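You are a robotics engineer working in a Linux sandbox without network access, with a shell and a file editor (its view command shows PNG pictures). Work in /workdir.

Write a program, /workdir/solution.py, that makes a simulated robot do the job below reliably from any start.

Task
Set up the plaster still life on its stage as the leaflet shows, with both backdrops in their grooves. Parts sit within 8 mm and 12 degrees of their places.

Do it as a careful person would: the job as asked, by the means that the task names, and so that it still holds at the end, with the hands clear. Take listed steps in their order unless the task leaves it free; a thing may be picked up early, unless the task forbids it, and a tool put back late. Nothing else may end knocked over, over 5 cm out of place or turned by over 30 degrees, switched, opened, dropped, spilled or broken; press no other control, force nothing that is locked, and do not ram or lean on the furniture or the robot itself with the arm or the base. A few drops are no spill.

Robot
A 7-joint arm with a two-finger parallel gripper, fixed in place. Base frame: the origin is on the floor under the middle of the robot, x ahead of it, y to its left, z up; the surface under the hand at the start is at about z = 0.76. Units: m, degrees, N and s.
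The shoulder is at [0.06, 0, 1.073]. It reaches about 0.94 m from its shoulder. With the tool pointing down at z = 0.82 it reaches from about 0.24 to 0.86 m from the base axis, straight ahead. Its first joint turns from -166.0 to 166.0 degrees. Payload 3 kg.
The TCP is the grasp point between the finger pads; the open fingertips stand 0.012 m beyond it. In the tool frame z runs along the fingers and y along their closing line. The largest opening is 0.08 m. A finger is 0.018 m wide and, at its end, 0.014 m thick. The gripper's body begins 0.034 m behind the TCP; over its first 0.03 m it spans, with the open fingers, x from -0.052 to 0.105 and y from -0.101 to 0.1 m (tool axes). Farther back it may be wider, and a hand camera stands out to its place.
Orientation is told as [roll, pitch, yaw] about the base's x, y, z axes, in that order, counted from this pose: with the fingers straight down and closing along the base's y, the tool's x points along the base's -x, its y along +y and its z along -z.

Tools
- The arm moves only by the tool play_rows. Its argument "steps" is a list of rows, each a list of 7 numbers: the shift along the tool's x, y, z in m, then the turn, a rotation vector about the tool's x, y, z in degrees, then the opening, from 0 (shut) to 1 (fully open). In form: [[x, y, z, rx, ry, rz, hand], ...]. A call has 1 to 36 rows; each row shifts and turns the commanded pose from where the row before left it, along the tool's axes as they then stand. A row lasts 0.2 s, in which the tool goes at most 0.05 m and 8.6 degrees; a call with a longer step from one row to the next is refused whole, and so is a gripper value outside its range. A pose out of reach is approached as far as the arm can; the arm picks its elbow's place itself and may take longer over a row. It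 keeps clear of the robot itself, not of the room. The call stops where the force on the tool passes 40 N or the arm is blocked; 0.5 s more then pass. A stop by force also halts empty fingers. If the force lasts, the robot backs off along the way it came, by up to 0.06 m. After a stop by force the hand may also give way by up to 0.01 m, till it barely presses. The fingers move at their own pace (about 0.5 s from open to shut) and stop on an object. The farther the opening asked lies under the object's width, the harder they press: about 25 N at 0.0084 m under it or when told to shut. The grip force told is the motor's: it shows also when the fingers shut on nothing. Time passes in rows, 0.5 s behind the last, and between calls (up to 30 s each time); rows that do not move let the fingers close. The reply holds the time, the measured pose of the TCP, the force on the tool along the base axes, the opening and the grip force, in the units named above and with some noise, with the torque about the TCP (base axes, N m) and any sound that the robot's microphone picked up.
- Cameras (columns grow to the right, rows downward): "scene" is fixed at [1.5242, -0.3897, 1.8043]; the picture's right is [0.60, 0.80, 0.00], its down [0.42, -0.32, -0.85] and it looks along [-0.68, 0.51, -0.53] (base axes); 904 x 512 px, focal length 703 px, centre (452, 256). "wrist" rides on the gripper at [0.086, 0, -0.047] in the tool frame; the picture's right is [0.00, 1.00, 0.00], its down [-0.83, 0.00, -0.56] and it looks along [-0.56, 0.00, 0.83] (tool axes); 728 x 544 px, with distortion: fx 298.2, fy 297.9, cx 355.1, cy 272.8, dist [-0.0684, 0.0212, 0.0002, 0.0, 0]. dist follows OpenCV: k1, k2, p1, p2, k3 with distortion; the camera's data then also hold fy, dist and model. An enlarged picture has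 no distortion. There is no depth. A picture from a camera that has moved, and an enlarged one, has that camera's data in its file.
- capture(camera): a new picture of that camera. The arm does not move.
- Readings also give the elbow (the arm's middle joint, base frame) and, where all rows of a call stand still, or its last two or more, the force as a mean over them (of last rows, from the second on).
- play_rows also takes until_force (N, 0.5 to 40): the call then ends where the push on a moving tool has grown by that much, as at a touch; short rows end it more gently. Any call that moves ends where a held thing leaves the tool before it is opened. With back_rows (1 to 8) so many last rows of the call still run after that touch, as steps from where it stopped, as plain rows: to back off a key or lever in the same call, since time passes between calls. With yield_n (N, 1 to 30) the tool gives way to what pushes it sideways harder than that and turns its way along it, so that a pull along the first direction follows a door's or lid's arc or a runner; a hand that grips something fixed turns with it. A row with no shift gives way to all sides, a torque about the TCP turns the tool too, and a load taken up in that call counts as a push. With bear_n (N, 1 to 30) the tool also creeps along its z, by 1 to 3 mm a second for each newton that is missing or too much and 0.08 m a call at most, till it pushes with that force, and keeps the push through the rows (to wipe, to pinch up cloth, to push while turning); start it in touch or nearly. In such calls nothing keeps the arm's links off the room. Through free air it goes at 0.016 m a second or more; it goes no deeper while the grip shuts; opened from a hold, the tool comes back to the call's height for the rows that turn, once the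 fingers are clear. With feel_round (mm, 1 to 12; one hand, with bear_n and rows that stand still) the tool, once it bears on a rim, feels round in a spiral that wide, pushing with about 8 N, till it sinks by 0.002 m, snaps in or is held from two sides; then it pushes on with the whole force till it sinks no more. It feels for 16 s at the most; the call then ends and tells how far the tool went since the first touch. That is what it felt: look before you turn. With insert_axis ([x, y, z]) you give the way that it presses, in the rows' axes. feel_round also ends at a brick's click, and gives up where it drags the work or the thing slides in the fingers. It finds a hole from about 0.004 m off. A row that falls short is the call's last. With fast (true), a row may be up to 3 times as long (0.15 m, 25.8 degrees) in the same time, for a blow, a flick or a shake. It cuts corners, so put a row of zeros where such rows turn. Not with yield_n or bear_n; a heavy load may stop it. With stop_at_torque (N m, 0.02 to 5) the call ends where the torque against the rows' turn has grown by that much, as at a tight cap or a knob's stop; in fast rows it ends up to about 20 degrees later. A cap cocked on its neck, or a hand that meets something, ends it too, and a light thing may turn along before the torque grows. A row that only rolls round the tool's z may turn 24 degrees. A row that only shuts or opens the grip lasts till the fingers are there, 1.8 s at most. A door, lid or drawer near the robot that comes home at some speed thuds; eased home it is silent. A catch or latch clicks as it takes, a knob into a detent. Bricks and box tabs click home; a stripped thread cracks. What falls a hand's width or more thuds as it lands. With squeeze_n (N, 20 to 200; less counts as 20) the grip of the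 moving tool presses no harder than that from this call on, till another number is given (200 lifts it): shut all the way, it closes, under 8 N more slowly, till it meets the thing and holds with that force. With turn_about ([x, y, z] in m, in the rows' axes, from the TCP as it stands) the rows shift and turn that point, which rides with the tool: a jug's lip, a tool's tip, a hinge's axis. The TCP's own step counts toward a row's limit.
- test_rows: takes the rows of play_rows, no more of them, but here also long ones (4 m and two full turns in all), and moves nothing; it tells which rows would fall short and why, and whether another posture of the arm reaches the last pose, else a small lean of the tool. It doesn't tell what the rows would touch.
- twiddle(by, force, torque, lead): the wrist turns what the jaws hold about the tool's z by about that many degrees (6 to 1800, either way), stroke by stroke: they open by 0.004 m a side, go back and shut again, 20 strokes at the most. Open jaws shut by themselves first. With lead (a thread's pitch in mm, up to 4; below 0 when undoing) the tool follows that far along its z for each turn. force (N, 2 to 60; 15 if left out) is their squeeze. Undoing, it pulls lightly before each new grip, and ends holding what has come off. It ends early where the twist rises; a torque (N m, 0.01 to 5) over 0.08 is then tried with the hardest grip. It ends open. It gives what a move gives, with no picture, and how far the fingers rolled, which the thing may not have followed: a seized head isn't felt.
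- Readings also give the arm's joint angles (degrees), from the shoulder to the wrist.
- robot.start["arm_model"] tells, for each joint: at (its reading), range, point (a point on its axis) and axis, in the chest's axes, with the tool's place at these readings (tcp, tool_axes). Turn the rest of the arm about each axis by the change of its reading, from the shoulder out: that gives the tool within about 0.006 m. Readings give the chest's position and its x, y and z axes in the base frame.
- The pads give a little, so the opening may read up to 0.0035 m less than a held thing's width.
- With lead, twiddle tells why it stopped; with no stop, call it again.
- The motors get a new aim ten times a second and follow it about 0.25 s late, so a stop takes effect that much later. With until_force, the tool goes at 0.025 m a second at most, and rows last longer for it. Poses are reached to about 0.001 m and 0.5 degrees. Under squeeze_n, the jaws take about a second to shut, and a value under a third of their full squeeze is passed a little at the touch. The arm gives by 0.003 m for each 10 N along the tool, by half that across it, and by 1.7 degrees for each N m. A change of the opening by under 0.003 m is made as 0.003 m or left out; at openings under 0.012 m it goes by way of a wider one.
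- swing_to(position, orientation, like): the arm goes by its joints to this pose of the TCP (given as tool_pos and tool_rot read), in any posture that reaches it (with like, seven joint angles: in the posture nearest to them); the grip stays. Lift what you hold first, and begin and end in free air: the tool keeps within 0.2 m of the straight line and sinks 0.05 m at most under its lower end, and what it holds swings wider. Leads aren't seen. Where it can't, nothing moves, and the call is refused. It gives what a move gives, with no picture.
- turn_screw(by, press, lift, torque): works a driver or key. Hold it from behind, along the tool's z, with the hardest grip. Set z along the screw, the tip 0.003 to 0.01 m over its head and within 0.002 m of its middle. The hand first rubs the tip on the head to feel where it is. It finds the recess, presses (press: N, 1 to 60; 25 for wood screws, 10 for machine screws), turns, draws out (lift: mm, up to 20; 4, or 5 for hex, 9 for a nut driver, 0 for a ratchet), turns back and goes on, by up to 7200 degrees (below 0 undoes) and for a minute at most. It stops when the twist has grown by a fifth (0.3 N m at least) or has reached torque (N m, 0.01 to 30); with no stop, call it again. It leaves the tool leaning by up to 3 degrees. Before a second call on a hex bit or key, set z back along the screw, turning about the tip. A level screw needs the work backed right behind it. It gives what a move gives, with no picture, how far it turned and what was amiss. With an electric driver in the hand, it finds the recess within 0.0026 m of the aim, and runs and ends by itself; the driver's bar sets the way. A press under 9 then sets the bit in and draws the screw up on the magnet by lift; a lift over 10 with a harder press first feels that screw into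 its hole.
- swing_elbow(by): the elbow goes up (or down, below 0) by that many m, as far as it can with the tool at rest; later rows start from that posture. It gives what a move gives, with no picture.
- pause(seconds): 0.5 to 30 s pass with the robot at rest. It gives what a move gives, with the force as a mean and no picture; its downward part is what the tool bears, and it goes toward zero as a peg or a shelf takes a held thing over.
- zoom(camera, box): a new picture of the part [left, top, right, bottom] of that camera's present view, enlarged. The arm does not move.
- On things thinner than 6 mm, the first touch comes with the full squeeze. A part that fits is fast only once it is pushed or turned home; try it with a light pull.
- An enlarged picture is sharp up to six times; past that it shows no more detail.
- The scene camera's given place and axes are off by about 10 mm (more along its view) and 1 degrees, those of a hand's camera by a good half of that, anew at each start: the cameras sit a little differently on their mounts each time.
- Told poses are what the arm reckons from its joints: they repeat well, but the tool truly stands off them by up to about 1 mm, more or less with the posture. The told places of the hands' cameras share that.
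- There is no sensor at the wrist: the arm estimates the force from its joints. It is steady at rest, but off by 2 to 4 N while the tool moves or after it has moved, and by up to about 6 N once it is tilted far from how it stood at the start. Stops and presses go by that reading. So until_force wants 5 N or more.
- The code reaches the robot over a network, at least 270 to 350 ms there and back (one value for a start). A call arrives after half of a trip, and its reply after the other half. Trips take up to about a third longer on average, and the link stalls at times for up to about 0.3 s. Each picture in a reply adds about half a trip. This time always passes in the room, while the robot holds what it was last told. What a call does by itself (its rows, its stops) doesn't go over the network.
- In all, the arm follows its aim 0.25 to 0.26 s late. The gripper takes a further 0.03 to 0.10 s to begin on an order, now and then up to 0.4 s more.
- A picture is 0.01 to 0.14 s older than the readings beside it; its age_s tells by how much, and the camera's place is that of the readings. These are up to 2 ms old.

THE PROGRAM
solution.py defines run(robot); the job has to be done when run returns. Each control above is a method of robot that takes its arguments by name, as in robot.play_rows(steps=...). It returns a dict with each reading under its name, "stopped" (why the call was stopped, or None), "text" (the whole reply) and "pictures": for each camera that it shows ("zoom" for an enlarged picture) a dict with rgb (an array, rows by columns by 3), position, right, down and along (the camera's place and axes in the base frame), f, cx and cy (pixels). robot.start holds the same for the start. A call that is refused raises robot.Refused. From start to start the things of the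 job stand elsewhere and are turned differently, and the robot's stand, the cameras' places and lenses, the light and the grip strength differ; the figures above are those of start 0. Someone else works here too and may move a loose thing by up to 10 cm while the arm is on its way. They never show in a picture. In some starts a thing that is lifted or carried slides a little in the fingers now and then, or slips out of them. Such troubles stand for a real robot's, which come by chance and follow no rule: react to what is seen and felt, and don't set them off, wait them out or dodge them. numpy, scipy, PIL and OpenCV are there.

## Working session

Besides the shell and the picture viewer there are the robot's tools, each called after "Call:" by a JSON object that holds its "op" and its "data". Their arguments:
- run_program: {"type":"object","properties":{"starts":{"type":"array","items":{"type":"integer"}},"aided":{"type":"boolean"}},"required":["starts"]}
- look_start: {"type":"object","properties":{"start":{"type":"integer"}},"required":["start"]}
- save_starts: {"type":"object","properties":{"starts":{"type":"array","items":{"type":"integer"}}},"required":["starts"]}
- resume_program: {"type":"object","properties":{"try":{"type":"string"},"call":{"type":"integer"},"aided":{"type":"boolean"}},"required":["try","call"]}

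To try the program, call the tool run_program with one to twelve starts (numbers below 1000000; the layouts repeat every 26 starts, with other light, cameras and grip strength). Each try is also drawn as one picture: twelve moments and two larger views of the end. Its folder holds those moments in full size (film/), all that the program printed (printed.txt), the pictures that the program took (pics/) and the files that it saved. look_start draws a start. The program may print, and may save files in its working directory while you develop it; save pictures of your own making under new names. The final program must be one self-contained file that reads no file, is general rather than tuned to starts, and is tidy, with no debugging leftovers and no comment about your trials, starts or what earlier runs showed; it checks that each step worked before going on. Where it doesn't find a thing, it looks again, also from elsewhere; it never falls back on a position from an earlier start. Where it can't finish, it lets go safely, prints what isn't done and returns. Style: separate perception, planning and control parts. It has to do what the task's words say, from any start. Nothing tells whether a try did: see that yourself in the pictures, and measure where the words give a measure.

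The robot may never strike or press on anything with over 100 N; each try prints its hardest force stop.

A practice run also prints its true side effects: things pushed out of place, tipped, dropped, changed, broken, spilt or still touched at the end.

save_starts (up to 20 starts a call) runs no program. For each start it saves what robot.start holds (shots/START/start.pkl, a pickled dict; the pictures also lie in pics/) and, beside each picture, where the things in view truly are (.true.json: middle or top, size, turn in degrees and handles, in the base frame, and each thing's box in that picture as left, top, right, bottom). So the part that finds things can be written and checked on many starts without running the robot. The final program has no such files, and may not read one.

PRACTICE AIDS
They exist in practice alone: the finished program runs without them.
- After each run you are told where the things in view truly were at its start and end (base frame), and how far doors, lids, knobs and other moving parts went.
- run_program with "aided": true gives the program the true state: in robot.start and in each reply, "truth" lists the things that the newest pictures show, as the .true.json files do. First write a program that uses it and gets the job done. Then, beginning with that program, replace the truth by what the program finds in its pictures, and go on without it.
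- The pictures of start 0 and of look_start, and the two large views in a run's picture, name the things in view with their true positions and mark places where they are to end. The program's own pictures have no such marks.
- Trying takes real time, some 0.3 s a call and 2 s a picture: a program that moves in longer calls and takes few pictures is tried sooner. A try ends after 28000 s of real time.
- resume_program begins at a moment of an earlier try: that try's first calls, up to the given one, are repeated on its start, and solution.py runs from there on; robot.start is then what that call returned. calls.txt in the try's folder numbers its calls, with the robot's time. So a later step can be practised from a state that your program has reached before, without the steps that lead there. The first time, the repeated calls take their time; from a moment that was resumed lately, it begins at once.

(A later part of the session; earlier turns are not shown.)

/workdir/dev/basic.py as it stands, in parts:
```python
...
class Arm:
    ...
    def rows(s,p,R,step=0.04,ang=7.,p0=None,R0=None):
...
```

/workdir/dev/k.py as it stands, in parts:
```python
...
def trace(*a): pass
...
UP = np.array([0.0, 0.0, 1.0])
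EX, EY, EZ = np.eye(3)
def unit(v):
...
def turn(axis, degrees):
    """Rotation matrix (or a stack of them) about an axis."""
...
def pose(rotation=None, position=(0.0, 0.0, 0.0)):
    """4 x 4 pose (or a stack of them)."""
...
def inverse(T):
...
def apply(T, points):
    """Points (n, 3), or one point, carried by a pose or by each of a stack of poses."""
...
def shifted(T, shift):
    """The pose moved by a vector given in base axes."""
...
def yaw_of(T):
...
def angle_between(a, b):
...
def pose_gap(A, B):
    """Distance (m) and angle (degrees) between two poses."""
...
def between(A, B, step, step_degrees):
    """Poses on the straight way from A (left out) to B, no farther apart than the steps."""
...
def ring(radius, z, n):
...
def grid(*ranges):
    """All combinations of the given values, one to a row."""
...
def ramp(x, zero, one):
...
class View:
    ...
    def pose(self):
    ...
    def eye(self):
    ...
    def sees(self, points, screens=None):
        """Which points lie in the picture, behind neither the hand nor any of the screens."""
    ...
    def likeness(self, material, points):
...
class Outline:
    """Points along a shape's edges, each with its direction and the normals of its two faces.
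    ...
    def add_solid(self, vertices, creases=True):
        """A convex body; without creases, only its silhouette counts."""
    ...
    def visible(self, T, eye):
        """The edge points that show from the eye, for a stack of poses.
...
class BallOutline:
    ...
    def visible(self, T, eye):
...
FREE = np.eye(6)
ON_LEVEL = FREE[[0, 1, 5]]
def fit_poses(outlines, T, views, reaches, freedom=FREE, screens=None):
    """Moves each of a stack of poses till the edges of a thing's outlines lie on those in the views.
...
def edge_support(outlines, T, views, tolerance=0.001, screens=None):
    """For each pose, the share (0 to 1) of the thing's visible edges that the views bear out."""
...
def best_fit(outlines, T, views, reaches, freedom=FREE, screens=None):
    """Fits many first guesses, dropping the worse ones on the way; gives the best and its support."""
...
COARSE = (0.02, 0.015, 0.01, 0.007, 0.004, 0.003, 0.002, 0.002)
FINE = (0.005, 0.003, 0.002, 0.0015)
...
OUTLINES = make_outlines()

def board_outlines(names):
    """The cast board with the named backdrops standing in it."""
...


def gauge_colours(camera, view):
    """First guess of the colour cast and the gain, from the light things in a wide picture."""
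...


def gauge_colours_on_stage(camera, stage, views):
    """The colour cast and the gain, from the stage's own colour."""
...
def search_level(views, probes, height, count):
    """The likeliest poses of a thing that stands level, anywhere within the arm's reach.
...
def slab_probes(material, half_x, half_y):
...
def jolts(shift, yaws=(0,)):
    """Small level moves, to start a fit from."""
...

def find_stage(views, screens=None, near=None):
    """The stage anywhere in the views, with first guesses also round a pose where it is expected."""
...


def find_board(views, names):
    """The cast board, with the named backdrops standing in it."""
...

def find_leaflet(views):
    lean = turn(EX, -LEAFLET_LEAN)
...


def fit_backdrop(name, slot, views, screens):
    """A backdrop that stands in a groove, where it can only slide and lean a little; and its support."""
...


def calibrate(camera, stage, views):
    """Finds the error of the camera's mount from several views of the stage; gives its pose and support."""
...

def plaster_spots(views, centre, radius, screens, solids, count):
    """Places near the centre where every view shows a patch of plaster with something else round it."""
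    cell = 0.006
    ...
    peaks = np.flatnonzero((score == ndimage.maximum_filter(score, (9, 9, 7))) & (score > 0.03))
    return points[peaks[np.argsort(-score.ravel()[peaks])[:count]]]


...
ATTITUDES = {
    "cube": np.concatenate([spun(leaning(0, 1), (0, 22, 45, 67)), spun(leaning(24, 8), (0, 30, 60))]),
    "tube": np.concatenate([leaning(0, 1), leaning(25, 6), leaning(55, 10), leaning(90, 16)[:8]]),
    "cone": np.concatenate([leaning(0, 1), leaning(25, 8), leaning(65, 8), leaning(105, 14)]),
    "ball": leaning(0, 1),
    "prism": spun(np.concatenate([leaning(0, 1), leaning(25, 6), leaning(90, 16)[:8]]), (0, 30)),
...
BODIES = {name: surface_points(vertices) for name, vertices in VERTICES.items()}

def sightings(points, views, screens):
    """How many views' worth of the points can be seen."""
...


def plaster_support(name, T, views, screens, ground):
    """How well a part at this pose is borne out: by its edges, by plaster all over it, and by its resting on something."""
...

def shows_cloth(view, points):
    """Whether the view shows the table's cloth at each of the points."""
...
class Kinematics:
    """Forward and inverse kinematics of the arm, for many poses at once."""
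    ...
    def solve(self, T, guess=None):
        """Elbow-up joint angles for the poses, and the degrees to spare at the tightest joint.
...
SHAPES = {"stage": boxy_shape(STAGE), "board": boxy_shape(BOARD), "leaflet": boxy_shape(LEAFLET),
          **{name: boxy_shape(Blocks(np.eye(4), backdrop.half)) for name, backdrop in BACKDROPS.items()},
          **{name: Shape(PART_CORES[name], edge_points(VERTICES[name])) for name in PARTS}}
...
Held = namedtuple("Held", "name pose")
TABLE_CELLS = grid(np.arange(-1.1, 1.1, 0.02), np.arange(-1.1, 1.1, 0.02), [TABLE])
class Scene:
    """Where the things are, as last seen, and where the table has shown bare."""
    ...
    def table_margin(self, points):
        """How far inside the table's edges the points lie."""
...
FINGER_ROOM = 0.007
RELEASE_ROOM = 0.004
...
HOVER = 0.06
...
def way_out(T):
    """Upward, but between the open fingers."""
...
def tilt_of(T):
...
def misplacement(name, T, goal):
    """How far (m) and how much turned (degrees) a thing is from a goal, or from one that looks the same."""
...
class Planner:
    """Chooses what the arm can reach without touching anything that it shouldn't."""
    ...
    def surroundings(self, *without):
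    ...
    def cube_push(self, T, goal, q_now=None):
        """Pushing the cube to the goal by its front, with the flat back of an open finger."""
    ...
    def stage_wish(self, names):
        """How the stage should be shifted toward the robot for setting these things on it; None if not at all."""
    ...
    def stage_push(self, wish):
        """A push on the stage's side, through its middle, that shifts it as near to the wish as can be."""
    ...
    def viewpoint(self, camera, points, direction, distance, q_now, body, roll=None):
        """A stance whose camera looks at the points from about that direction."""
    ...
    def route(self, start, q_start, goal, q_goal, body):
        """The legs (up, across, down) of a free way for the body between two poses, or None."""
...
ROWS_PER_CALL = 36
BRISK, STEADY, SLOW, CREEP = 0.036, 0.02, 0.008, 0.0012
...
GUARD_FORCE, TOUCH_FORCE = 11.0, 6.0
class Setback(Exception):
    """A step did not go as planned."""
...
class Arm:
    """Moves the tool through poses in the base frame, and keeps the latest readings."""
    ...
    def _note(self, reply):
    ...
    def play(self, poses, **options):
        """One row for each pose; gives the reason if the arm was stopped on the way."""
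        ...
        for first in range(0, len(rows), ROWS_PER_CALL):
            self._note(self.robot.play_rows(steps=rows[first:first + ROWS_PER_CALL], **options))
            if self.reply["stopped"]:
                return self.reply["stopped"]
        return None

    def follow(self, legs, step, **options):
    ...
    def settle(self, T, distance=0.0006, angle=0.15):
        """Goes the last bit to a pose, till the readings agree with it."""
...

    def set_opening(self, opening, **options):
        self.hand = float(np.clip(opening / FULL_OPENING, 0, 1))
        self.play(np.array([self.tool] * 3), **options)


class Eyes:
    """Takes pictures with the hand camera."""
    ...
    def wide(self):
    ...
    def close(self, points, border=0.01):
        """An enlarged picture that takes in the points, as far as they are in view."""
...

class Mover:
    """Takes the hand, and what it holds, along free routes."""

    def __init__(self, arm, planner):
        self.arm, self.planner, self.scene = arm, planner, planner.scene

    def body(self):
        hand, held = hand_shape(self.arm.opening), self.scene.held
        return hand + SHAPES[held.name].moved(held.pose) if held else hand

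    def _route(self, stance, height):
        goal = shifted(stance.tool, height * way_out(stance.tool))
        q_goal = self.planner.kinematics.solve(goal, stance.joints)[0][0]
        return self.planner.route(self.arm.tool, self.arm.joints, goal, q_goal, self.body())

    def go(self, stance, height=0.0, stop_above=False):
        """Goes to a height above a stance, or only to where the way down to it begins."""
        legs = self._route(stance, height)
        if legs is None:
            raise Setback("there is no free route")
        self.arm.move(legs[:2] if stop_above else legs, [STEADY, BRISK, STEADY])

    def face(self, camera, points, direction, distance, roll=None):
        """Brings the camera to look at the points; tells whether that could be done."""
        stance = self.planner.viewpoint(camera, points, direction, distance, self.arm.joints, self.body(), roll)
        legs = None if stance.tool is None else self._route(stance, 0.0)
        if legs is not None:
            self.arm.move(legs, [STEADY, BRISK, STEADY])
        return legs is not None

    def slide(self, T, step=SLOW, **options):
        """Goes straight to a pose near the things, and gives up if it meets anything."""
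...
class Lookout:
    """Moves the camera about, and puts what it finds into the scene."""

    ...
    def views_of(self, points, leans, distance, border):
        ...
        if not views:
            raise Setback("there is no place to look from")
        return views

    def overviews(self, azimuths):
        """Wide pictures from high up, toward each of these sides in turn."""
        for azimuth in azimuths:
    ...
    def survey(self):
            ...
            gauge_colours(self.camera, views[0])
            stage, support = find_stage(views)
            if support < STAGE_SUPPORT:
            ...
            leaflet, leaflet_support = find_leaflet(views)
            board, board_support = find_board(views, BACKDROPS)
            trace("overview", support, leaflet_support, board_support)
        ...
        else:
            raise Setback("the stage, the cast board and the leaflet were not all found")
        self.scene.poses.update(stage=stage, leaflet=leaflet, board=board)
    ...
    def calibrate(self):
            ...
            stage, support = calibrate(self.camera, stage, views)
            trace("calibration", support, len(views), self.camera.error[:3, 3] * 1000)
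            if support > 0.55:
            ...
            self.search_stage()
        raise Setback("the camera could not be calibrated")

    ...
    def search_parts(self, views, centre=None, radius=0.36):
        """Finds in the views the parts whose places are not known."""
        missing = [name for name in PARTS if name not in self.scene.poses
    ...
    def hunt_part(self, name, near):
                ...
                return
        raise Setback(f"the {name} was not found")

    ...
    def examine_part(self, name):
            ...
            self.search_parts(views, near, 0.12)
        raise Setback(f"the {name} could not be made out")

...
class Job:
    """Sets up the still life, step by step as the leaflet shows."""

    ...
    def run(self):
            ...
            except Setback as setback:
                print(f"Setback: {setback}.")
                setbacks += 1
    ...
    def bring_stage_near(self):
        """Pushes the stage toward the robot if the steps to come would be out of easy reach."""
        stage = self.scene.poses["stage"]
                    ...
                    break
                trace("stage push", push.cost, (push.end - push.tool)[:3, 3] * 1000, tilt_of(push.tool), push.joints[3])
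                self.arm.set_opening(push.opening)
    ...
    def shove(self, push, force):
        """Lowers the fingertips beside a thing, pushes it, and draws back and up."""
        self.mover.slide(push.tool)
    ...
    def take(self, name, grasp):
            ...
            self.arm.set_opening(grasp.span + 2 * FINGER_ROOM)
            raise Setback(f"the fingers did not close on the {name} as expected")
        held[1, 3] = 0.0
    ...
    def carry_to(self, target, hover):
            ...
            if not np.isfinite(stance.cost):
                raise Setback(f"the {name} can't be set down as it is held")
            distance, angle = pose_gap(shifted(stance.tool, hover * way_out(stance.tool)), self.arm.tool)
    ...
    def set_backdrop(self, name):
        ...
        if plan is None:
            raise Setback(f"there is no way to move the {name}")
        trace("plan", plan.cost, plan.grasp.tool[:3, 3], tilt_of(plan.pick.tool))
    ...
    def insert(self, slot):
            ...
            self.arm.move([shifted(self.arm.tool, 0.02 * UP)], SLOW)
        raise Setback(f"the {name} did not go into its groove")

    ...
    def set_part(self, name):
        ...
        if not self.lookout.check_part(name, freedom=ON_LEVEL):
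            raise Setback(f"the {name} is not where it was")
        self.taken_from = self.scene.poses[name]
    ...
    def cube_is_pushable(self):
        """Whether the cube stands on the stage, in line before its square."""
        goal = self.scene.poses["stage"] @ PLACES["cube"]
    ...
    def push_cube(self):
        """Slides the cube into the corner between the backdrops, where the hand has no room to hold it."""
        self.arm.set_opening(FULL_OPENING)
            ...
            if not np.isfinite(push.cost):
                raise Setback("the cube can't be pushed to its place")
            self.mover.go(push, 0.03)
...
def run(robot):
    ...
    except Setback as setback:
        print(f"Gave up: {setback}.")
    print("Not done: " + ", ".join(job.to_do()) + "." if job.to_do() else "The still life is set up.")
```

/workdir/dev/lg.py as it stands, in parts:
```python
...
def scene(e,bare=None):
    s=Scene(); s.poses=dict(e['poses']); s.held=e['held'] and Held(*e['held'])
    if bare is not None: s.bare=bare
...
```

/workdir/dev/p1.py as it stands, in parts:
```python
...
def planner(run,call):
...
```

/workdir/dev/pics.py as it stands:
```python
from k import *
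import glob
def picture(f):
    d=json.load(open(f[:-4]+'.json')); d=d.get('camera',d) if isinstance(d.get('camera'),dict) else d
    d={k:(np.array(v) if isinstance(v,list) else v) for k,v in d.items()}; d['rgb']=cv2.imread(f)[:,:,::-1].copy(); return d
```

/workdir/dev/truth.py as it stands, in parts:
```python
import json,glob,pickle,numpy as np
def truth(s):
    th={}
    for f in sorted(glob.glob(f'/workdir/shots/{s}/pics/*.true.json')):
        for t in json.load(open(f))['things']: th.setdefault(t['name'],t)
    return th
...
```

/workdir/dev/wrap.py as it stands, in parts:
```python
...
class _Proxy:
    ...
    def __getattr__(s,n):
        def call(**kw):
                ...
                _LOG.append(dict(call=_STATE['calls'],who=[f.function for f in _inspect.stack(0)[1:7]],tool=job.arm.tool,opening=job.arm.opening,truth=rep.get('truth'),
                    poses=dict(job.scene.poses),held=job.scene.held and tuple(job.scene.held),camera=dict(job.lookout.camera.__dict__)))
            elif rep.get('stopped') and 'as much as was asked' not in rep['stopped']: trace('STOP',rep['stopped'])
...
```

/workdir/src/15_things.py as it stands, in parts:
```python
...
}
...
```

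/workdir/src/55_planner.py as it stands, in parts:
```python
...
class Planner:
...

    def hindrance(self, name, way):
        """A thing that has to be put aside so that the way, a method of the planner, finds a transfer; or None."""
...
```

```bash
cd /workdir; python - <<'E'
def sub(path, a, b):
    s=open(path).read(); assert s.count(a)==1,(path,a,s.count(a)); open(path,'w').write(s.replace(a,b))
def cut(path, a, b, new):
    s=open(path).read(); i=s.index(a); j=s.index(b,i) if b else len(s); open(path,'w').write(s[:i]+new+s[j:])
a='src/60_arm.py'
sub(a,'''            self._note(self.robot.play_rows(steps=rows[first:first + ROWS_PER_CALL], **options))
''','''            try:
                self._note(self.robot.play_rows(steps=rows[first:first + ROWS_PER_CALL], **options))
            except self.robot.Refused as refusal:
                return str(refusal)
''')
sub(a,'''    def set_opening(self, opening, **options):
        self.hand = float(np.clip(opening / FULL_OPENING, 0, 1))
        self.play(np.array([self.tool] * 3), **options)
''','''    def set_opening(self, opening):
        hand = float(np.clip(opening / FULL_OPENING, 0, 1))
        if hand != self.hand:
            self.hand = hand
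            self.play(np.array([self.tool] * 3))

    def lower(self, level, beyond):
        """Goes straight down, slowly near the level, till something is touched or it is that far below the level.

        Tells whether something was touched."""
        for _ in range(2):
            here = self.tool[2, 3]
            legs = [shifted(self.tool, (min(z, here) - here) * UP) for z in (level + 0.008, level - beyond)]
            touched = self.follow(legs, [2 * CREEP, CREEP], until_force=TOUCH_FORCE)
            if not touched or self.tool[2, 3] < level + 0.004:
                break
        return bool(touched)

    def feel_for_hole(self, radius_mm):
        """Bears straight down and feels round till the held thing sinks in."""
        self.play(np.array([self.tool] * 5), bear_n=8, feel_round=radius_mm, insert_axis=(-self.tool[2, :3]).tolist())
''')
cut(a,'class Mover:',None,'''class Mover:
    """Takes the hand, and what it holds, along free routes."""

    def __init__(self, arm, navigator):
        self.arm, self.navigator, self.scene = arm, navigator, navigator.scene

    def _try_to_go(self, goal, q_near, stop_above=False):
        q_goal = self.navigator.kinematics.solve(goal, q_near)[0][0]
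        legs = self.navigator.route(self.arm.tool, self.arm.joints, goal, q_goal, self.navigator.load(self.arm.opening))
        if legs is not None:
            self.arm.move(legs[:2] if stop_above else legs, [STEADY, STEADY if self.scene.held else BRISK, STEADY])
        return legs is not None

    def go(self, stance, height, stop_above=False):
        """Goes to a height above a stance, or only to where the way down to it begins."""
        if not self._try_to_go(shifted(stance.tool, height * way_out(stance.tool)), stance.joints, stop_above):
            raise Setback("there is no free route")

    def face(self, camera, target, sights, distance, roll=None):
        """Brings the camera to look at the target; tells whether that could be done."""
        load = self.navigator.load(self.arm.opening)
        stance = self.navigator.viewpoint(camera, target, sights, distance, self.arm.joints, load, roll)
        return stance is not None and self._try_to_go(stance.tool, stance.joints)

    def slide(self, T, step=SLOW):
        """Goes straight to a pose near the things, and gives up if it meets anything."""
        self.arm.move([between(self.arm.tool, T, 0.01, 5)], step, until_force=GUARD_FORCE)

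    def rise(self, height):
        self.arm.follow([shifted(self.arm.tool, height * way_out(self.arm.tool))], SLOW)
''')

f='src/30_finding.py'
cut(f,'def fit_backdrop','def calibrate','''def fit_in_slot(name, slot, views, screens):
    """A backdrop that stands in a groove, where it can only slide and lean a little; and its support."""
    along = slot[:3, 0]
    lean = np.concatenate([np.cross(along, 0.06 * UP), along])
    guesses = slot @ pose(turn(EX, [-2, 0, 2]), [[0, 0.002, 0], [0, 0, 0], [0, -0.002, 0]])
    return best_fit(OUTLINES[name], guesses, views, FINE, np.array([np.append(along, np.zeros(3)), lean]), screens)


def backdrop_fill(name, T, views, screens):
    """The share of a backdrop's face that shows its colour."""
    face = apply(T, grid(np.linspace(-0.9, 0.9, 9), [0], np.linspace(-0.7, 0.9, 7)) * BACKDROPS[name].half)
    return np.concatenate([v.likeness(BACKDROPS[name].material, face)[v.sees(face, screens)] for v in views] + [[0]]).mean()


def follow_backdrop(name, T, slots, views, screens):
    """Fits a backdrop that should be near this pose; gives its pose and support.

    If it looks seated in one of the slots, it is given upright, however it leans in the groove's play."""
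    cocked = [pose(turn(EY, angle), (0, 0, 0.006 * np.abs(np.sign(angle)))) for angle in (-5, 0, 5)]
    guesses = T @ np.array(cocked)[:, None] @ pose(turn(EX, [-2, 2]), [[0, 0.002, 0], [0, -0.002, 0]])
    fit, support = best_fit(OUTLINES[name], guesses, views, COARSE[3:], FREE, screens)
    upright = fit
    for slot in slots:
        if np.linalg.norm((slot - fit)[:3, 3]) < 0.03:
            seated, seated_support = fit_in_slot(name, slot, views, screens)
            along = (inverse(slot) @ seated)[0, 3]
            trace("seat", name, support, seated_support, (inverse(slot) @ fit)[:3, 3] * 1000, pose_gap(slot, fit)[1], along * 1000)
            if seated_support > 0.8 * support and abs(along) < 0.004:
                fit, support, upright = seated, seated_support, slot @ pose(None, along * EX)
    return upright, support * ramp(backdrop_fill(name, fit, views, screens), 0.45, 0.75)


''')
cut(f,'def sightings','def plaster_support','''def shown(name, T, views, screens):
    """How many views' worth of a thing's edges lie in the open."""
    total = 0.0
    for view in views:
        _, points, _, length, _ = OUTLINES[name][0].visible(T[None], view.eye)
        total += length @ view.sees(points, screens) / length.sum()
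    return total


''')
cut(f,'def plaster_support','def shows_cloth','''def plaster_support(name, T, views, screens, solids):
    """How well a part at this pose is borne out: by its edges, by plaster all over it, and by resting on something."""
    body = apply(T, BODIES[name])
    filled = np.concatenate([v.likeness("plaster", body)[v.sees(body, screens)] for v in views] + [[0.0]]).mean()
    gap = solids.distance(apply(T, VERTICES[name])).min()
    edges = edge_support(OUTLINES[name], T, views, 0.001, screens)[0]
    return edges * ramp(filled, 0.45, 0.85) * ramp(gap, 0.012, 0.004) * ramp(gap, -0.014, -0.006)


def identify_part(spot, views, screens, solids):
    """The part, lying any way, that fits a spot of plaster best: its name, pose and support."""
    fits = []
    for name, R in ATTITUDES.items():
        T, _ = best_fit(OUTLINES[name], pose(R, spot - R @ BODIES[name].mean(0)), views, COARSE, FREE, screens)
        seen = ramp(shown(name, T, views, screens), 0.7, 1.7)
        fits.append((name, T, seen * plaster_support(name, T, views, screens, solids)))
    return max(fits, key=lambda fit: fit[2])


def follow_part(name, T, views, screens, solids, freedom=FREE):
    """Fits a part that should be near this pose; gives its pose and support."""
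    guesses = shifted(T, jolts(0.006)[:, :3, 3])
    T, _ = best_fit(OUTLINES[name], guesses, views, COARSE[3:] + (0.0015,), freedom, screens)
    return T, plaster_support(name, T, views, screens, solids)


''')
E
cat > src/70_lookout.py <<'E'


# ======================================================================================
# Looking about: keeps the scene up to date
# ======================================================================================

# The support that a fit must have for the thing to count as seen.
SUPPORT = {"stage": 0.33, "board": 0.22, "leaflet": 0.22, **dict.fromkeys(BACKDROPS, 0.33), **dict.fromkeys(PARTS, 0.43)}

# How the camera leans (outward, sideways), how far off it is and how the wrist is turned.
CALIBRATION_VIEWS = ((0.9, 0.0, 0.45, 0), (0.55, 0.45, 0.36, 70), (0.5, -0.45, 0.36, -80),
                     (0.1, 0.0, 0.3, -170), (0.3, 0.4, 0.3, -120))


class Lookout:
    """Moves the camera about, and puts what it finds into the scene."""

    def __init__(self, eyes, mover):
        self.eyes, self.mover, self.camera = eyes, mover, eyes.camera
        self.navigator, self.scene = mover.navigator, mover.scene

    def points_of(self, name):
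        points = SHAPES[name].points
        return apply(self.scene.poses[name], points[::len(points) // 40])

    def screens(self, *without):
        screens, held = self.scene.screens(without), self.scene.held
        return screens + SCREENS[held.name].moved(self.mover.arm.tool @ held.pose) if held else screens

    # ---------------------------------------------------------------- taking pictures

    def views_of(self, points, count, distance, border, earlier, without=(), normal=None):
        """Enlarged pictures of the points, from sides unlike the earlier lines of sight; those are added to."""
        views, target = [], points.mean(0)
        for _ in range(count):
            sights = self.navigator.open_sights(points, distance, self.scene.screens(without), earlier, normal)
            if self.mover.face(self.camera, target, sights, distance):
                views.append(self.eyes.close(points, border))
                earlier.append(unit(target - views[-1].eye))
        if not views:
            raise Setback("there is no place to look from")
        return views

    def views_round(self, centre, radius, count, earlier):
        """Pictures of the table round a point."""
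        points = np.append(centre[:2], BOARD_TOP) + np.vstack([ring(radius, 0.02, 12), ring(radius / 2, 0.02, 8)])
        views = self.views_of(points, count, 0.22 + 0.8 * radius, 0.0, earlier)
        self.note_table(views)
        return views

    def overviews(self, azimuths):
        """Wide pictures from high up, toward each of these sides in turn."""
        for azimuth in azimuths:
            target = 0.62 * turn(UP, azimuth) @ EX + TABLE * UP
            if self.mover.face(self.camera, target, self.navigator.sights_about(target, 0.25, 0), 0.66, roll=0):
                yield self.eyes.wide()

    def note_table(self, views):
        for view in views:
            near = np.linalg.norm(TABLE_CELLS - view.eye, axis=1) < 1.0
            self.scene.bare[near] |= shows_cloth(view, TABLE_CELLS[near])
        self.scene.bare |= self.scene.solids()[1:].distance(TABLE_CELLS) < 0.002

    # ---------------------------------------------------------------- the first look

    def survey(self):
        """Finds the stage, the leaflet, the cast board and the things on it, and calibrates the camera."""
        views = []
        for view in self.overviews((75, 30, 52, 0, -45, 120, -95, 160)):
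            views.append(view)
            if len(views) > 1 and self.find_layout(views):
                break
        else:
            raise Setback("the stage, the cast board and the leaflet were not all found")
        self.calibrate()
        poses = self.scene.poses
        poses["leaflet"] = fit_poses(OUTLINES["leaflet"], poses["leaflet"], views, COARSE, ON_LEVEL)[0]
        self.scene.move_base("board", find_board(views, BACKDROPS)[0])
        self.note_table(views)
        self.look_round(poses["board"][:3, 3], 0.3, 4)

    def find_layout(self, views):
        """Whether the views, of a camera not yet calibrated, show the stage, the leaflet and the cast board."""
        gauge_colours(self.camera, views[0])
        stage, _ = find_stage(views)
        support = max(best_fit(OUTLINES["stage"], stage @ jolts(0.01), [view], COARSE[1:], FREE[[0, 1, 2, 5]])[1]
                      for view in views)
        trace("overview stage", support)
        if support < SUPPORT["stage"]:
            return False
        gauge_colours_on_stage(self.camera, stage, views)
        (leaflet, leaflet_support), (board, board_support) = find_leaflet(views), find_board(views, BACKDROPS)
        trace("overview", leaflet_support, board_support)
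        if leaflet_support < SUPPORT["leaflet"] or board_support < SUPPORT["board"] / 2:
            return False
        self.scene.poses.update(stage=stage, leaflet=leaflet, board=board)
        self.scene.poses.update({name: self.scene.slots(name)[1] for name in BACKDROPS})
        return True

    def calibrate(self):
        for _ in range(3):
            stage, views = self.scene.poses["stage"], []
            for out, side, distance, roll in CALIBRATION_VIEWS:
                sights = self.navigator.sights_about(stage[:3, 3], out, side)
                if self.mover.face(self.camera, stage[:3, 3], sights, distance, roll):
                    views.append(self.eyes.close(self.points_of("stage"), 0.02))
            stage, support = calibrate(self.camera, stage, views)
            trace("calibration", support, len(views), self.camera.error[:3, 3] * 1000)
            if support > 0.55:
                self.scene.put("stage", stage)
                gauge_colours_on_stage(self.camera, stage, views)
                self.note_table(views)
                return
            self.camera.error = np.eye(4)
            self.scene.put("stage", find_stage(list(self.overviews((70, 45, 20))), near=stage)[0])
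        raise Setback("the camera could not be calibrated")

    # ---------------------------------------------------------------- following the things

    def fit(self, name, views):
        """The pose and the support of a thing that should be near where it was."""
        T, screens = self.scene.poses[name], self.screens(name)
        if name in BASES:
            return best_fit(OUTLINES[name], T @ jolts(0.005), views, COARSE[3:] + (0.001,), ON_LEVEL, screens)
        if name in BACKDROPS:
            return follow_backdrop(name, T, self.scene.slots(name), views, screens)
        return follow_part(name, T, views, screens, self.scene.solids([name]), FREE if len(views) > 1 else ON_LEVEL)

    def follow(self, name, views, leniency=1.0):
        """Measures a thing anew; tells whether it is there, and else puts its place in doubt."""
        T, support = self.fit(name, views)
        old = self.scene.poses[name]
        trace("follow", name, len(views), support, (T - old)[:3, 3] * 1000, pose_gap(T, old)[1])
        if support < leniency * SUPPORT[name]:
            self.scene.doubted.add(name)
        elif name in BASES:
            self.scene.move_base(name, T)
        else:
            self.scene.put(name, T)
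        return self.scene.knows(name)

    def shows(self, name, views, least):
        return name in self.scene.poses and shown(name, self.scene.poses[name], views, self.screens(name)) > least

    def review(self, views, names):
        """Measures the stage, the cast board and the named things, if the views show them; gives those borne out."""
        for base in BASES:
            if self.shows(base, views, 0.9) and not self.follow(base, views):
                self.search_base(base)
        return [name for name in names
                if self.shows(name, views, 1.5 if name in BACKDROPS else 1.2) and self.follow(name, views)]

    def glance(self, name):
        """Checks a thing from where the hand is; tells whether nothing speaks against its being where it was."""
        views = [self.eyes.close(self.points_of(name), 0.02)]
        return not self.shows(name, views, 0.3 if name in BASES else 0.6) or self.follow(name, views, 0.7)

    def examine(self, name):
        """Measures a backdrop or a part from close by, and looks for it if it isn't where it was."""
        earlier = []
        for _ in range(4):
            if name not in self.scene.poses:
                self.hunt(name)
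            T = self.scene.poses[name]
            distance, normal = (0.36, T[:3, 1]) if name in BACKDROPS else (0.27, None)
            views = self.views_of(self.points_of(name), 2, distance, 0.07, earlier, [name], normal)
            neighbours = [other for other in PARTS if other != name and self.scene.knows(other)]
            if name in self.review(views, [name] + neighbours):
                return
            if name in PARTS:
                self.search_parts(views, T[:3, 3], 0.12, 3)
            if not self.scene.knows(name):
                self.hunt(name)
        raise Setback(f"the {name} could not be made out")

    # ---------------------------------------------------------------- searching

    def search_base(self, base):
        """Looks for the stage or the cast board round where it was, then all over."""
        old = self.scene.poses[base]
        riders = self.scene.riders(base)
        for attempt in range(3):
            views = self.views_round(old[:3, 3], 0.26, 2 + attempt, []) if attempt < 2 else list(self.overviews((75, 40, 5)))
            standing = [name for name in riders if name in BACKDROPS]
            T, support = find_base(base, old, standing, views, self.screens(*riders))
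            trace("search", base, support, (T - old)[:2, 3] * 1000)
            if support > SUPPORT[base]:
                self.scene.move_base(base, T)
                self.follow(base, views, 0.0)
                return
        raise Setback(f"the {base} was not found")

    def search_parts(self, views, centre, radius, extra_spots):
        """Finds in the views the parts whose places are not known."""
        held = self.scene.held.name if self.scene.held else None
        missing = {name for name in PARTS if not self.scene.knows(name) and name != held}
        if not missing:
            return
        spots = plaster_spots(views, centre, radius, self.screens(), self.scene.solids())
        for spot in spots[self.scene.table_margin(spots) > -0.02][:len(missing) + extra_spots]:
            if missing and self.scene.screens(["leaflet"]).distance(spot) > 0.005:
                name, T, support = identify_part(spot, views, self.screens(), self.scene.solids())
                trace("spot", name, support, T[:3, 3])
                if support > SUPPORT[name] + (0 if name in missing else 0.12) and name != held:
                    self.scene.put(name, T)
                    missing.discard(name)

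    def search_backdrops(self, views):
        """Looks in both of its grooves for each backdrop whose place is in doubt."""
        for name in set(BACKDROPS) & self.scene.doubted:
            for slot in self.scene.slots(name):
                if shown(name, slot, views, self.screens()) > 1.2:
                    T, support = follow_backdrop(name, slot, [slot], views, self.screens())
                    if support > SUPPORT[name]:
                        self.scene.put(name, T)

    def look_round(self, centre, radius, count, earlier=None):
        """Checks all that is round a point, and finds what is missing there."""
        views = self.views_round(centre, radius, count, [] if earlier is None else earlier)
        self.review(views, PLACES)
        self.search_backdrops(views)
        self.search_parts(views, centre, 1.2 * radius, 8)

    def hunt(self, name):
        """Looks for a thing round where it was, then round the board, the stage and the leaflet."""
        board, stage, leaflet = (self.scene.poses[thing][:3, 3] for thing in ("board", "stage", "leaflet"))
        areas = [(self.scene.poses[name][:3, 3], 0.17)] if name in self.scene.poses else []
        areas += [(stage, 0.23), (board, 0.26), ((board + stage) / 2, 0.18), (leaflet, 0.24),
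                  (1.5 * board - 0.5 * stage, 0.18), (1.7 * stage - 0.7 * board, 0.26)]
        earlier = [[] for _ in areas]
        for k in list(range(len(areas))) * 2:
            self.look_round(*areas[k], 3, earlier[k])
            if self.scene.knows(name):
                return
        raise Setback(f"the {name} was not found")

    def inspect(self):
        """Looks over the whole stage, and closely at whatever that doesn't bear out."""
        points = np.vstack([self.points_of(name) for name in PARTS])
        views = self.views_of(points, 3, 0.36, 0.09, [], PARTS)
        borne_out = self.review(views, PLACES)
        for name in PLACES:
            if name not in borne_out:
                self.examine(name)
E
python - <<'E'
def sub(path, a, b):
    s=open(path).read(); assert s.count(a)==1,(path,a,s.count(a)); open(path,'w').write(s.replace(a,b))
def cut(path, a, b, new):
    s=open(path).read(); i=s.index(a); j=s.index(b,i) if b else len(s); open(path,'w').write(s[:i]+new+s[j:])
f='/workdir/src/30_finding.py'
cut(f,'def board_outlines','def gauge_colours(','''def backdrop_in(base, name):
    """A backdrop's pose in the frame of the stage or of the cast board."""
    return BACKDROPS[name].on_stage if base == "stage" else BACKDROPS[name].on_board


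''')
cut(f,'def find_stage','def find_leaflet','''def find_base(base, standing, views, screens=None, near=None):
    """The stage or the cast board, with the named backdrops in it: anywhere, and also round where it is expected."""
    outlines = OUTLINES[base]
    probes = slab_probes(outlines[0].material, *BASES[base].halves[0, :2])
    for name in standing:
        half, material, T = BACKDROPS[name].half, BACKDROPS[name].material, backdrop_in(base, name)
        probes.append((material, apply(T, grid(np.linspace(-0.7, 0.7, 5), [0], [-0.4, 0.1, 0.6]) * half)))
        outlines = outlines + [Outline(material, 0.01).add_solid(apply(T, CORNERS * half), creases=False)]
    guesses = search_level(views, probes, TABLE + 2 * BASES[base].halves[0, 2], 8)
    guesses = [guesses, guesses @ pose(turn(UP, 180)), guesses[:3, None] @ jolts(0.015, [-5, 5])]
    if near is not None:
        guesses.append(near @ jolts(0.025))
    guesses = np.concatenate([np.reshape(T, (-1, 4, 4)) for T in guesses])
    if near is not None:
        guesses = guesses[pose_gap(guesses, near)[1] < 100]
    return best_fit(outlines, guesses, views, COARSE, ON_LEVEL, screens)


''')
sub(f,'def plaster_spots(views, centre, radius, screens, solids, count):','def plaster_spots(views, centre, radius, screens, solids):')
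sub(f,'''"""Places near the centre where every view shows a patch of plaster with something else round it."""''','''"""Places near the centre where every view shows a patch of plaster with something else round it; best first."""''')
sub(f,'[peaks])[:count]]]','[peaks])]]') if open(f).read().count('[peaks])[:count]]]')==1 else print('check')
l='/workdir/src/70_lookout.py'
s=open(l).read()
s=s.replace('find_board(views, BACKDROPS)','find_base("board", BACKDROPS, views)').replace('find_stage(views)','find_base("stage", (), views)')
s=s.replace('find_stage(list(self.overviews((70, 45, 20))), near=stage)','find_base("stage", (), list(self.overviews((70, 45, 20))), near=stage)')
s=s.replace('find_base(base, old, standing, views, self.screens(*riders))','find_base(base, standing, views, self.screens(*riders), near=old)')
open(l,'w').write(s)
E
grep -n "peaks" src/30_finding.py
cat > src/80_job.py <<'E'


# ======================================================================================
# Control: handling the things
# ======================================================================================

CARRY_HOVER = 0.045
SEATED = 0.0035
BESIDE_GROOVE = 0.007
GROOVE_TRIES = (0.0, 0.0012, -0.0012, 0.0026, -0.0026, 0.004, -0.004)


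class Hands:
    """Takes things, carries them, sets them down and pushes them."""

    def __init__(self, mover, planner, lookout):
        self.arm, self.mover, self.planner, self.lookout, self.scene = mover.arm, mover, planner, lookout, mover.scene

    def check_base(self, T):
        """Makes sure of the stage or the cast board if the pose is on it; tells whether it was where it had been."""
        for base in BASES:
            if self.scene.is_over(base, T) and not self.lookout.glance(base):
                self.lookout.search_base(base)
                return False
        return True

    def take(self, name, plan):
        """Goes above a thing, checks that it is still there, grips it, checks the grip and lifts it."""
        grasp, grip = plan.grasp, inverse(plan.pick.place) @ plan.pick.tool
        self.arm.set_opening(grasp.span + 2 * FINGER_ROOM)
        self.mover.go(plan.pick, HOVER)
        if not (self.lookout.glance(name) if name in PARTS else self.check_base(plan.pick.place)):
            raise Setback(f"the {name} is not where it was")
        tool = (self.scene.poses[name] if name in PARTS else self.refined(name, plan.pick.place)) @ grip
        self.mover.slide(shifted(tool, 0.045 * way_out(tool)))
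        self.mover.slide(tool)
        self.arm.settle(tool)
        off = inverse(self.arm.tool) @ tool
        self.arm.set_opening(0.0)
        trace("grip", name, self.arm.opening, grasp.width, self.arm.force)
        if abs(self.arm.opening - grasp.width) > 0.006 or self.arm.opening < 0.002:
            self.scene.doubted.add(name)
            raise Setback(f"the fingers did not close on the {name} as expected")
        self.scene.held = Held(name, pose(None, off[:3, 3] * [1, 0, 1]) @ inverse(grasp.tool), grasp)
        del self.scene.poses[name]
        self.arm.move([shifted(self.arm.tool, 0.016 * UP), shifted(self.arm.tool, CARRY_HOVER * UP)], [0.004, SLOW])

    def refined(self, name, T):
        """The pose that was measured from afar, unless the thing has since been found to be a little elsewhere."""
        return T if pose_gap(T, self.scene.poses[name])[0] < 0.002 else self.scene.poses[name]

    def holds(self):
        return self.scene.held is not None and self.arm.opening > max(0.002, 0.4 * self.scene.held.grasp.width)

    def check_hold(self):
        if not self.holds():
            raise Setback(f"the {self.scene.held.name} slipped out of the fingers")

    def release(self, T):
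        """Lets go of the held thing, which should be at this pose."""
        name, _, grasp = self.scene.held
        self.scene.held = None
        self.scene.put(name, T)
        self.arm.set_opening(max(self.arm.opening, grasp.span) + 2 * RELEASE_ROOM)
        self.mover.rise(HOVER)

    def anchored(self, T):
        """A function that gives this pose anew when the stage or the cast board under it has been measured anew."""
        for base in BASES:
            if self.scene.is_over(base, T):
                local = inverse(self.scene.poses[base]) @ T
                return lambda: self.scene.poses[base] @ local
        return lambda: T

    def carry_to(self, target):
        """Brings the held thing above its target, checking that on the way; gives the tool's pose at the target."""
        name, held, grasp = self.scene.held
        grasp = grasp._replace(tool=inverse(held))
        for arrived in (False, True, True, True, True):
            around = self.planner.surroundings()
            stance = self.planner.stance(name, only(target()), grasp, RELEASE_ROOM, around, q_now=self.arm.joints)
            if stance is None:
                raise Setback(f"the {name} can't be set down as it is held")
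            trace("carry", stance.cost, tilt_of(stance.tool), stance.joints[3])
            distance, angle = pose_gap(shifted(stance.tool, CARRY_HOVER * way_out(stance.tool)), self.arm.tool)
            if arrived and distance < 0.004 and angle < 3:
                return stance.tool
            self.mover.go(stance, CARRY_HOVER, stop_above=not arrived)
            self.check_hold()
            self.check_base(target())
        raise Setback(f"the place for the {name} could not be made sure of")

    def set_down(self, target):
        """Lowers the held part till it stands on something, and lets go."""
        name = self.scene.held.name
        tool = self.carry_to(target)
        self.mover.slide(shifted(tool, 0.035 * UP), 0.004)
        self.arm.settle(shifted(tool, 0.035 * UP))
        touched = self.arm.lower(tool[2, 3], 0.009)
        trace("set down", (self.arm.tool - tool)[:3, 3] * 1000, self.arm.force, touched)
        self.check_hold()
        if not touched:
            self.scene.doubted.update({RESTS_ON.get(name)} & set(self.scene.poses))
            raise Setback(f"there was nothing to set the {name} on")
        self.release(target())

    def insert(self, slot):
        """Lowers the held backdrop into a groove, and lets go.

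        It first touches down beside the groove, which squares it up and tells how deep it has to go."""
        name = self.scene.held.name
        for along in GROOVE_TRIES:
            seated = shifted(self.carry_to(slot), along * slot()[:3, 0])
            inward = slot()[:3, 1] * np.sign((self.base_under(slot()) - slot())[:3, 3] @ slot()[:3, 1])
            self.mover.slide(shifted(seated, BESIDE_GROOVE * inward + (CARRY_HOVER - 0.005) * UP), 0.004)
            touched = self.arm.lower(seated[2, 3] + GROOVE_DEPTH, 0.008)
            self.check_hold()
            top = self.arm.tool[2, 3]
            trace("beside", (top - seated[2, 3]) * 1000, touched)
            if touched and self.sink_into_groove(shifted(seated, (top - seated[2, 3]) * UP)):
                return self.release(slot())
            self.arm.move([shifted(self.arm.tool, (seated[2, 3] + CARRY_HOVER - self.arm.tool[2, 3]) * UP)], SLOW)
        raise Setback(f"the {name} did not go into its groove")

    def base_under(self, T):
        return self.scene.poses["stage" if self.scene.is_over("stage", T) else "board"]

    def sink_into_groove(self, mouth):
        """Given the tool's pose with the backdrop at the groove's mouth: tells whether it went down to the floor."""
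        floor, above = mouth[2, 3] - GROOVE_DEPTH, shifted(mouth, 0.004 * UP)
        self.arm.move([shifted(self.arm.tool, 0.004 * UP), above], 0.004)
        self.arm.settle(above, 0.0004)
        self.arm.follow([shifted(self.arm.tool, -(GROOVE_DEPTH + 0.008) * UP)], CREEP, until_force=TOUCH_FORCE)
        trace("down", (inverse(mouth) @ self.arm.tool)[:3, 3] * 1000, (self.arm.tool[2, 3] - floor) * 1000, self.arm.force)
        if self.arm.tool[2, 3] > floor + SEATED:
            self.arm.feel_for_hole(4)
            self.arm.follow([shifted(self.arm.tool, -0.006 * UP)], CREEP, until_force=TOUCH_FORCE)
            trace("felt", (inverse(mouth) @ self.arm.tool)[:3, 3] * 1000, (self.arm.tool[2, 3] - floor) * 1000, self.arm.force)
        self.check_hold()
        return self.arm.tool[2, 3] < floor + SEATED

    def put(self, T):
        """Puts the held thing at this pose."""
        (self.insert if self.scene.held.name in BACKDROPS else self.set_down)(self.anchored(T))

    def shove(self, push, force):
        """Lowers the fingertips beside a thing, pushes it, and draws back and up."""
        self.mover.slide(push.tool)
        self.arm.follow([push.end], 0.003, until_force=force)
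        back = shifted(self.arm.tool, 0.006 * unit((push.tool - push.end)[:3, 3]))
        self.arm.move([back, shifted(back, HOVER * UP)], SLOW)

    def let_go(self):
        """After a setback: puts aside what the hand still holds, opens it and draws it up."""
        if self.holds():
            try:
                self.put_back()
            except Setback as setback:
                print(f"Setback: {setback}.")
        if self.scene.held:
            name, held, _ = self.scene.held
            if self.holds():
                self.arm.lower(TABLE + 0.06, 0.05)
            T = self.arm.tool @ held
            self.release(pose(turn(UP, yaw_of(T)), np.append(T[:2, 3], BOARD_TOP + HALF_HEIGHT[name])))
            self.scene.doubted.add(name)
        else:
            if self.arm.hand == 0 and self.arm.opening > 0.002:
                self.arm.set_opening(self.arm.opening + 2 * FINGER_ROOM)
            if self.arm.tool[2, 3] < VIEWING_FLOOR + 0.03:
                self.mover.rise(HOVER)

    def put_back(self):
        name, held, grasp = self.scene.held
        self.mover.rise(0.03)
        rests = self.planner.rests(name)
        stance = self.planner.stance(name, rests, grasp._replace(tool=inverse(held)), RELEASE_ROOM, self.planner.surroundings())
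        if stance is None and name in LYING:
            rests = self.planner.lying_rests(name)
            stance = self.planner.stance(name, rests, grasp._replace(tool=inverse(held)), RELEASE_ROOM, self.planner.surroundings())
        if stance is None:
            raise Setback(f"there is no place to put the {name} aside")
        self.put(stance.place)


# ======================================================================================
# The job
# ======================================================================================

PLACE_DISTANCE, PLACE_ANGLE = 0.006, 9.0
STAGE_ALLOWANCE = 0.045
MOST_STEPS, MOST_SETBACKS = 45, 12


class Job:
    """Sets up the still life, step by step as the leaflet shows."""

    def __init__(self, robot):
        kinematics = Kinematics(robot.start)
        self.scene, self.arm = Scene(), Arm(robot)
        self.planner = Planner(kinematics, self.scene)
        self.mover = Mover(self.arm, Navigator(kinematics, self.scene))
        self.lookout = Lookout(Eyes(robot, self.arm), self.mover)
        self.hands = Hands(self.mover, self.planner, self.lookout)
        self.stage_judged_at, self.stage_pushed_by = None, np.zeros(3)

    def in_place(self, name):
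        """Whether a thing was in its place when it was last seen."""
        if name not in self.scene.poses or "stage" not in self.scene.poses:
            return False
        distance, angle = misplacement(name, self.scene.poses[name], self.scene.goal(name))
        if name in BACKDROPS:
            return distance < 0.004 and angle < 1.0
        return distance < PLACE_DISTANCE and angle < PLACE_ANGLE

    def to_do(self):
        return [name for name in PLACES if not self.in_place(name) or name in self.scene.doubted]

    def run(self):
        """Works till all is seen to be in place, or till it has no more tries."""
        self.lookout.survey()
        setbacks = 0
        for _ in range(MOST_STEPS):
            try:
                if self.to_do():
                    self.step(self.to_do()[0])
                if not self.to_do():
                    self.lookout.inspect()
                if not self.to_do():
                    return
            except Setback as setback:
                print(f"Setback: {setback}.")
                self.hands.let_go()
                setbacks += 1
                if setbacks > MOST_SETBACKS:
                    return

    def step(self, name):
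        """One move toward a thing's being in its place."""
        trace("STEP", name)
        for other in PLACES:
            if not self.scene.knows(other):
                self.lookout.examine(other)
        self.bring_stage_near()
        if self.in_place(name):
            return
        stranded = self.planner.stranded_by(name, self.to_do())
        if stranded:
            return self.move(stranded, Planner.way_aside)
        if name != "cube" or not self.cube_is_pushable():
            self.move(name, Planner.way_to_stage)
        if name == "cube" and self.cube_is_pushable():
            self.push_cube()

    def move(self, name, way, depth=0):
        """Moves a thing by a way of the planner's, or first what hinders that; and checks where it ends."""
        self.arm.set_opening(FULL_OPENING)
        self.lookout.examine(name)
        plan = way(self.planner, name, self.arm.joints)
        if plan is None:
            hindrance = self.planner.hindrance(name, way) if depth < 2 else None
            trace("hindrance", name, hindrance)
            if hindrance is None:
                raise Setback(f"there is no way to move the {name}")
            return self.move(hindrance, Planner.way_aside, depth + 1)
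        trace("plan", name, self.scene.is_over("stage", plan.target), plan.cost, plan.grasp.tool[:3, 3] * 1000,
              tilt_of(plan.pick.tool), plan.pick.joints[3], angle_between(plan.target[:3, 2], UP))
        target = self.hands.anchored(plan.target)
        self.hands.take(name, plan)
        self.hands.put(target())
        self.arm.set_opening(FULL_OPENING)
        self.lookout.examine(name)
        trace("placed", name, misplacement(name, self.scene.poses[name], target()))

    def bring_stage_near(self):
        """Pushes the stage toward the robot if the steps to come would be out of easy reach."""
        start = self.scene.poses["stage"]
        if self.stage_judged_at is not None and pose_gap(start, self.stage_judged_at)[0] < 0.008:
            return
        wish = self.planner.stage_wish(self.to_do(), STAGE_ALLOWANCE - np.linalg.norm(self.stage_pushed_by))
        trace("wish", wish)
        for _ in range(0 if wish is None else 6):
            before = self.scene.poses["stage"]
            rest = wish - (before - start)[:3, 3]
            push = self.planner.stage_push(rest) if rest @ unit(wish) > 0.005 else None
            if push is None or push.tool is None:
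                break
            trace("stage push", push.cost, (push.end - push.tool)[:3, 3] * 1000, tilt_of(push.tool), push.joints[3])
            self.arm.set_opening(push.opening)
            self.mover.go(push, HOVER)
            if not self.hands.check_base(before):
                return self.bring_stage_near()
            self.hands.shove(push, 25.0)
            self.lookout.search_base("stage")
            self.stage_pushed_by += (self.scene.poses["stage"] - before)[:3, 3]
        self.stage_judged_at = self.scene.poses["stage"]

    def cube_is_pushable(self):
        """Whether the cube stands on the stage, in line before its square."""
        goal, cube = self.scene.goal("cube"), self.scene.poses["cube"]
        side, short, height = apply(inverse(goal), cube[:3, 3])
        return (-0.11 < short < -0.002 and abs(side) < 0.005 - 0.3 * short and abs(height) < 0.006
                and misplacement("cube", cube, goal)[1] < 25 and self.planner.room_at("cube", np.array([cube, goal])).min() > 0)

    def push_cube(self):
        """Slides the cube into the corner between the backdrops, where the hand has no room to hold it."""
        self.arm.set_opening(FULL_OPENING)
        for _ in range(4):
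            goal, cube = self.scene.goal("cube"), self.scene.poses["cube"]
            if pose_gap(cube, goal)[0] > 0.03:
                goal = shifted(goal, -0.018 * goal[:3, 1])
            push = self.planner.cube_push(cube, goal, self.arm.joints)
            if not np.isfinite(push.cost):
                raise Setback("the cube can't be pushed to its place")
            self.mover.go(push, HOVER)
            if not (self.hands.check_base(goal) and self.lookout.glance("cube")):
                raise Setback("the cube is not where it was")
            self.hands.shove(push, GUARD_FORCE)
            self.scene.put("cube", goal)
            self.lookout.examine("cube")
            trace("pushed", (inverse(self.scene.goal("cube")) @ self.scene.poses["cube"])[:3, 3] * 1000)
            if not self.cube_is_pushable():
                return


def run(robot):
    job = Job(robot)
    try:
        job.run()
    except Setback as setback:
        print(f"Gave up: {setback}.")
    print("Not done: " + ", ".join(job.to_do()) + "." if job.to_do() else "The still life is set up.")
E
sed -i 's/^HALF_HEIGHT = .*/HALF_HEIGHT = {**{name: v[:, 2].max() for name, v in VERTICES.items()},\n               **{name: backdrop.half[2] for name, backdrop in BACKDROPS.items()}}/' src/15_things.py
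sh dev/mk.sh; cd dev; python -c "import k"; python -m pyflakes k.py 2>&1 | head; cat t_wish.py | cut -c1-220
```

```text
77:    peaks = np.flatnonzero(scores == ndimage.maximum_filter(scores, 7, mode="wrap"))
78:    turns, cells = np.divmod(peaks[np.argsort(-scores.ravel()[peaks])[:count]], size * size)
206:    peaks = np.flatnonzero((score == ndimage.maximum_filter(score, (9, 9, 7))) & (score > 0.03))
207:    return points[peaks[np.argsort(-score.ravel()[peaks])]]
python3.13: No module named pyflakes
from truth import *; from k import *
import sys
np.set_printoptions(precision=1,suppress=True)
for s in [int(a) for a in sys.argv[1:]] or range(26):
    th=truth(s); K=Kinematics(start(s)); t=th['still-life stage']; S=flat_pose(*t['centre'][:2],STAGE_TOP,t['yaw'])
    sc=Scene(); sc.poses['stage']=S; sc.poses['leaflet']=flat_pose(-1,-1,.76); sc.bare[:]=True; P=Planner(K,sc); t0=time.time()
    w=P.stage_wish(list(PLACES)); o='%d %s %.0fs'%(s,None if w is None else w*1000,time.time()-t0)
    if w is not None:
        t0=time.time(); p=P.stage_push(w); o+=' push cost %.1f'%p.cost
        if p.tool is not None: o+=' way %s tilt %d q4 %d %.0fs'%((p.end-p.tool)[:3,3]*1000,tilt_of(p.tool),p.joints[3],time.time()-t0)
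    print(o,flush=True)
```

```bash
cd /workdir/dev; python - <<'E'
s=open('lg.py').read()
s=s.replace("s.held=e['held'] and Held(*e['held'])","s.held=e['held'] and Held(*(tuple(e['held'])+(None,))[:3]); s.doubted=set(e.get('doubted',()))")
open('lg.py','w').write(s)
s=open('wrap.py').read()
s=s.replace("held=job.scene.held and tuple(job.scene.held)","held=job.scene.held and tuple(job.scene.held)[:2],doubted=set(job.scene.doubted)")
open('wrap.py','w').write(s)
E
cat > p2.py <<'E'
from lg import *
from truth import start
import sys
def dry(run,verbose=True):
    L,b=load(run); e=next((x for x in L if all(n in x['poses'] for n in PLACES)),None)
    if e is None: print(run,'no full scene'); return
    sc=scene(e,b); K=Kinematics(start(int(run.split('start')[1])%26)); P=Planner(K,sc); N=Navigator(K,sc); q=K.solve(e['tool'])[0][0]
    todo=list(PLACES); t0=time.time(); w=P.stage_wish(todo,.045); out=['wish %s %.0fs'%(None if w is None else round(np.linalg.norm(w)*1000),time.time()-t0)]
    if w is not None: sc.move_base('stage',shifted(sc.poses['stage'],w))
    for it in range(14):
        if not todo: break
        n=todo[0]; t0=time.time(); way=Planner.way_to_stage; st=P.stranded_by(n,todo)
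        if st: n,way=st,Planner.way_aside
        plan=way(P,n,q)
        if plan is None:
            h=P.hindrance(n,way); out.append(f'{n}: hindrance {h}')
            if h is None: break
            n,way=h,Planner.way_aside; plan=way(P,n,q)
            if plan is None: out.append('stuck'); break
        t1=time.time(); del sc.poses[n]; sc.held=Held(n,inverse(plan.grasp.tool),plan.grasp)
        s=P.stance(n,only(plan.target),plan.grasp,RELEASE_ROOM,P.surroundings(),q_now=plan.pick.joints)
        a=shifted(plan.pick.tool,CARRY_HOVER*UP); g=shifted(s.tool,CARRY_HOVER*way_out(s.tool))
        r=N.route(a,K.solve(a,plan.pick.joints)[0][0],g,K.solve(g,s.joints)[0][0],N.load(plan.grasp.width)); sc.held=None
        on=sc.is_over('stage',plan.target); sc.poses[n]=sc.goal(n) if on else plan.target
        if not on and n in SAFE_LEAN and plan.target[2,2]>.7: sc.poses[n]=pose(None,np.append(plan.target[:2,3],BOARD_TOP+HALF_HEIGHT[n]))
        if on: todo.remove(n)
        out.append('%s%s c%.1f z%d t%d/%d%s %.0f+%.0fs%s'%(n[:4],'' if on else '>rest',plan.cost,plan.grasp.tool[2,3]*1000,tilt_of(plan.pick.tool),tilt_of(s.tool),'' if on else ' lean%d'%angle_between(plan.target[:3,2],UP),t1-t0,time.time()-t1,'' if r else ' NOROUTE'))
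    print(run,'LEFT '+str(todo) if todo else 'ok',' | '.join(out),flush=True)
for r in sys.argv[1:]: dry(r)
E
(python p2.py 013_start0 013_start1 013_start3 013_start5 013_start11 013_start15 012_start10 > o0.txt 2>&1 &  python p2.py 013_start2 013_start6 013_start7 013_start18 013_start21 012_start22 012_start14 > o1.txt 2>&1; wait); cat o0.txt o1.txt
```

```text
Still running in the background as job /tmp/bash_jobs.1000/c315da4b93be (pid 4181).
```

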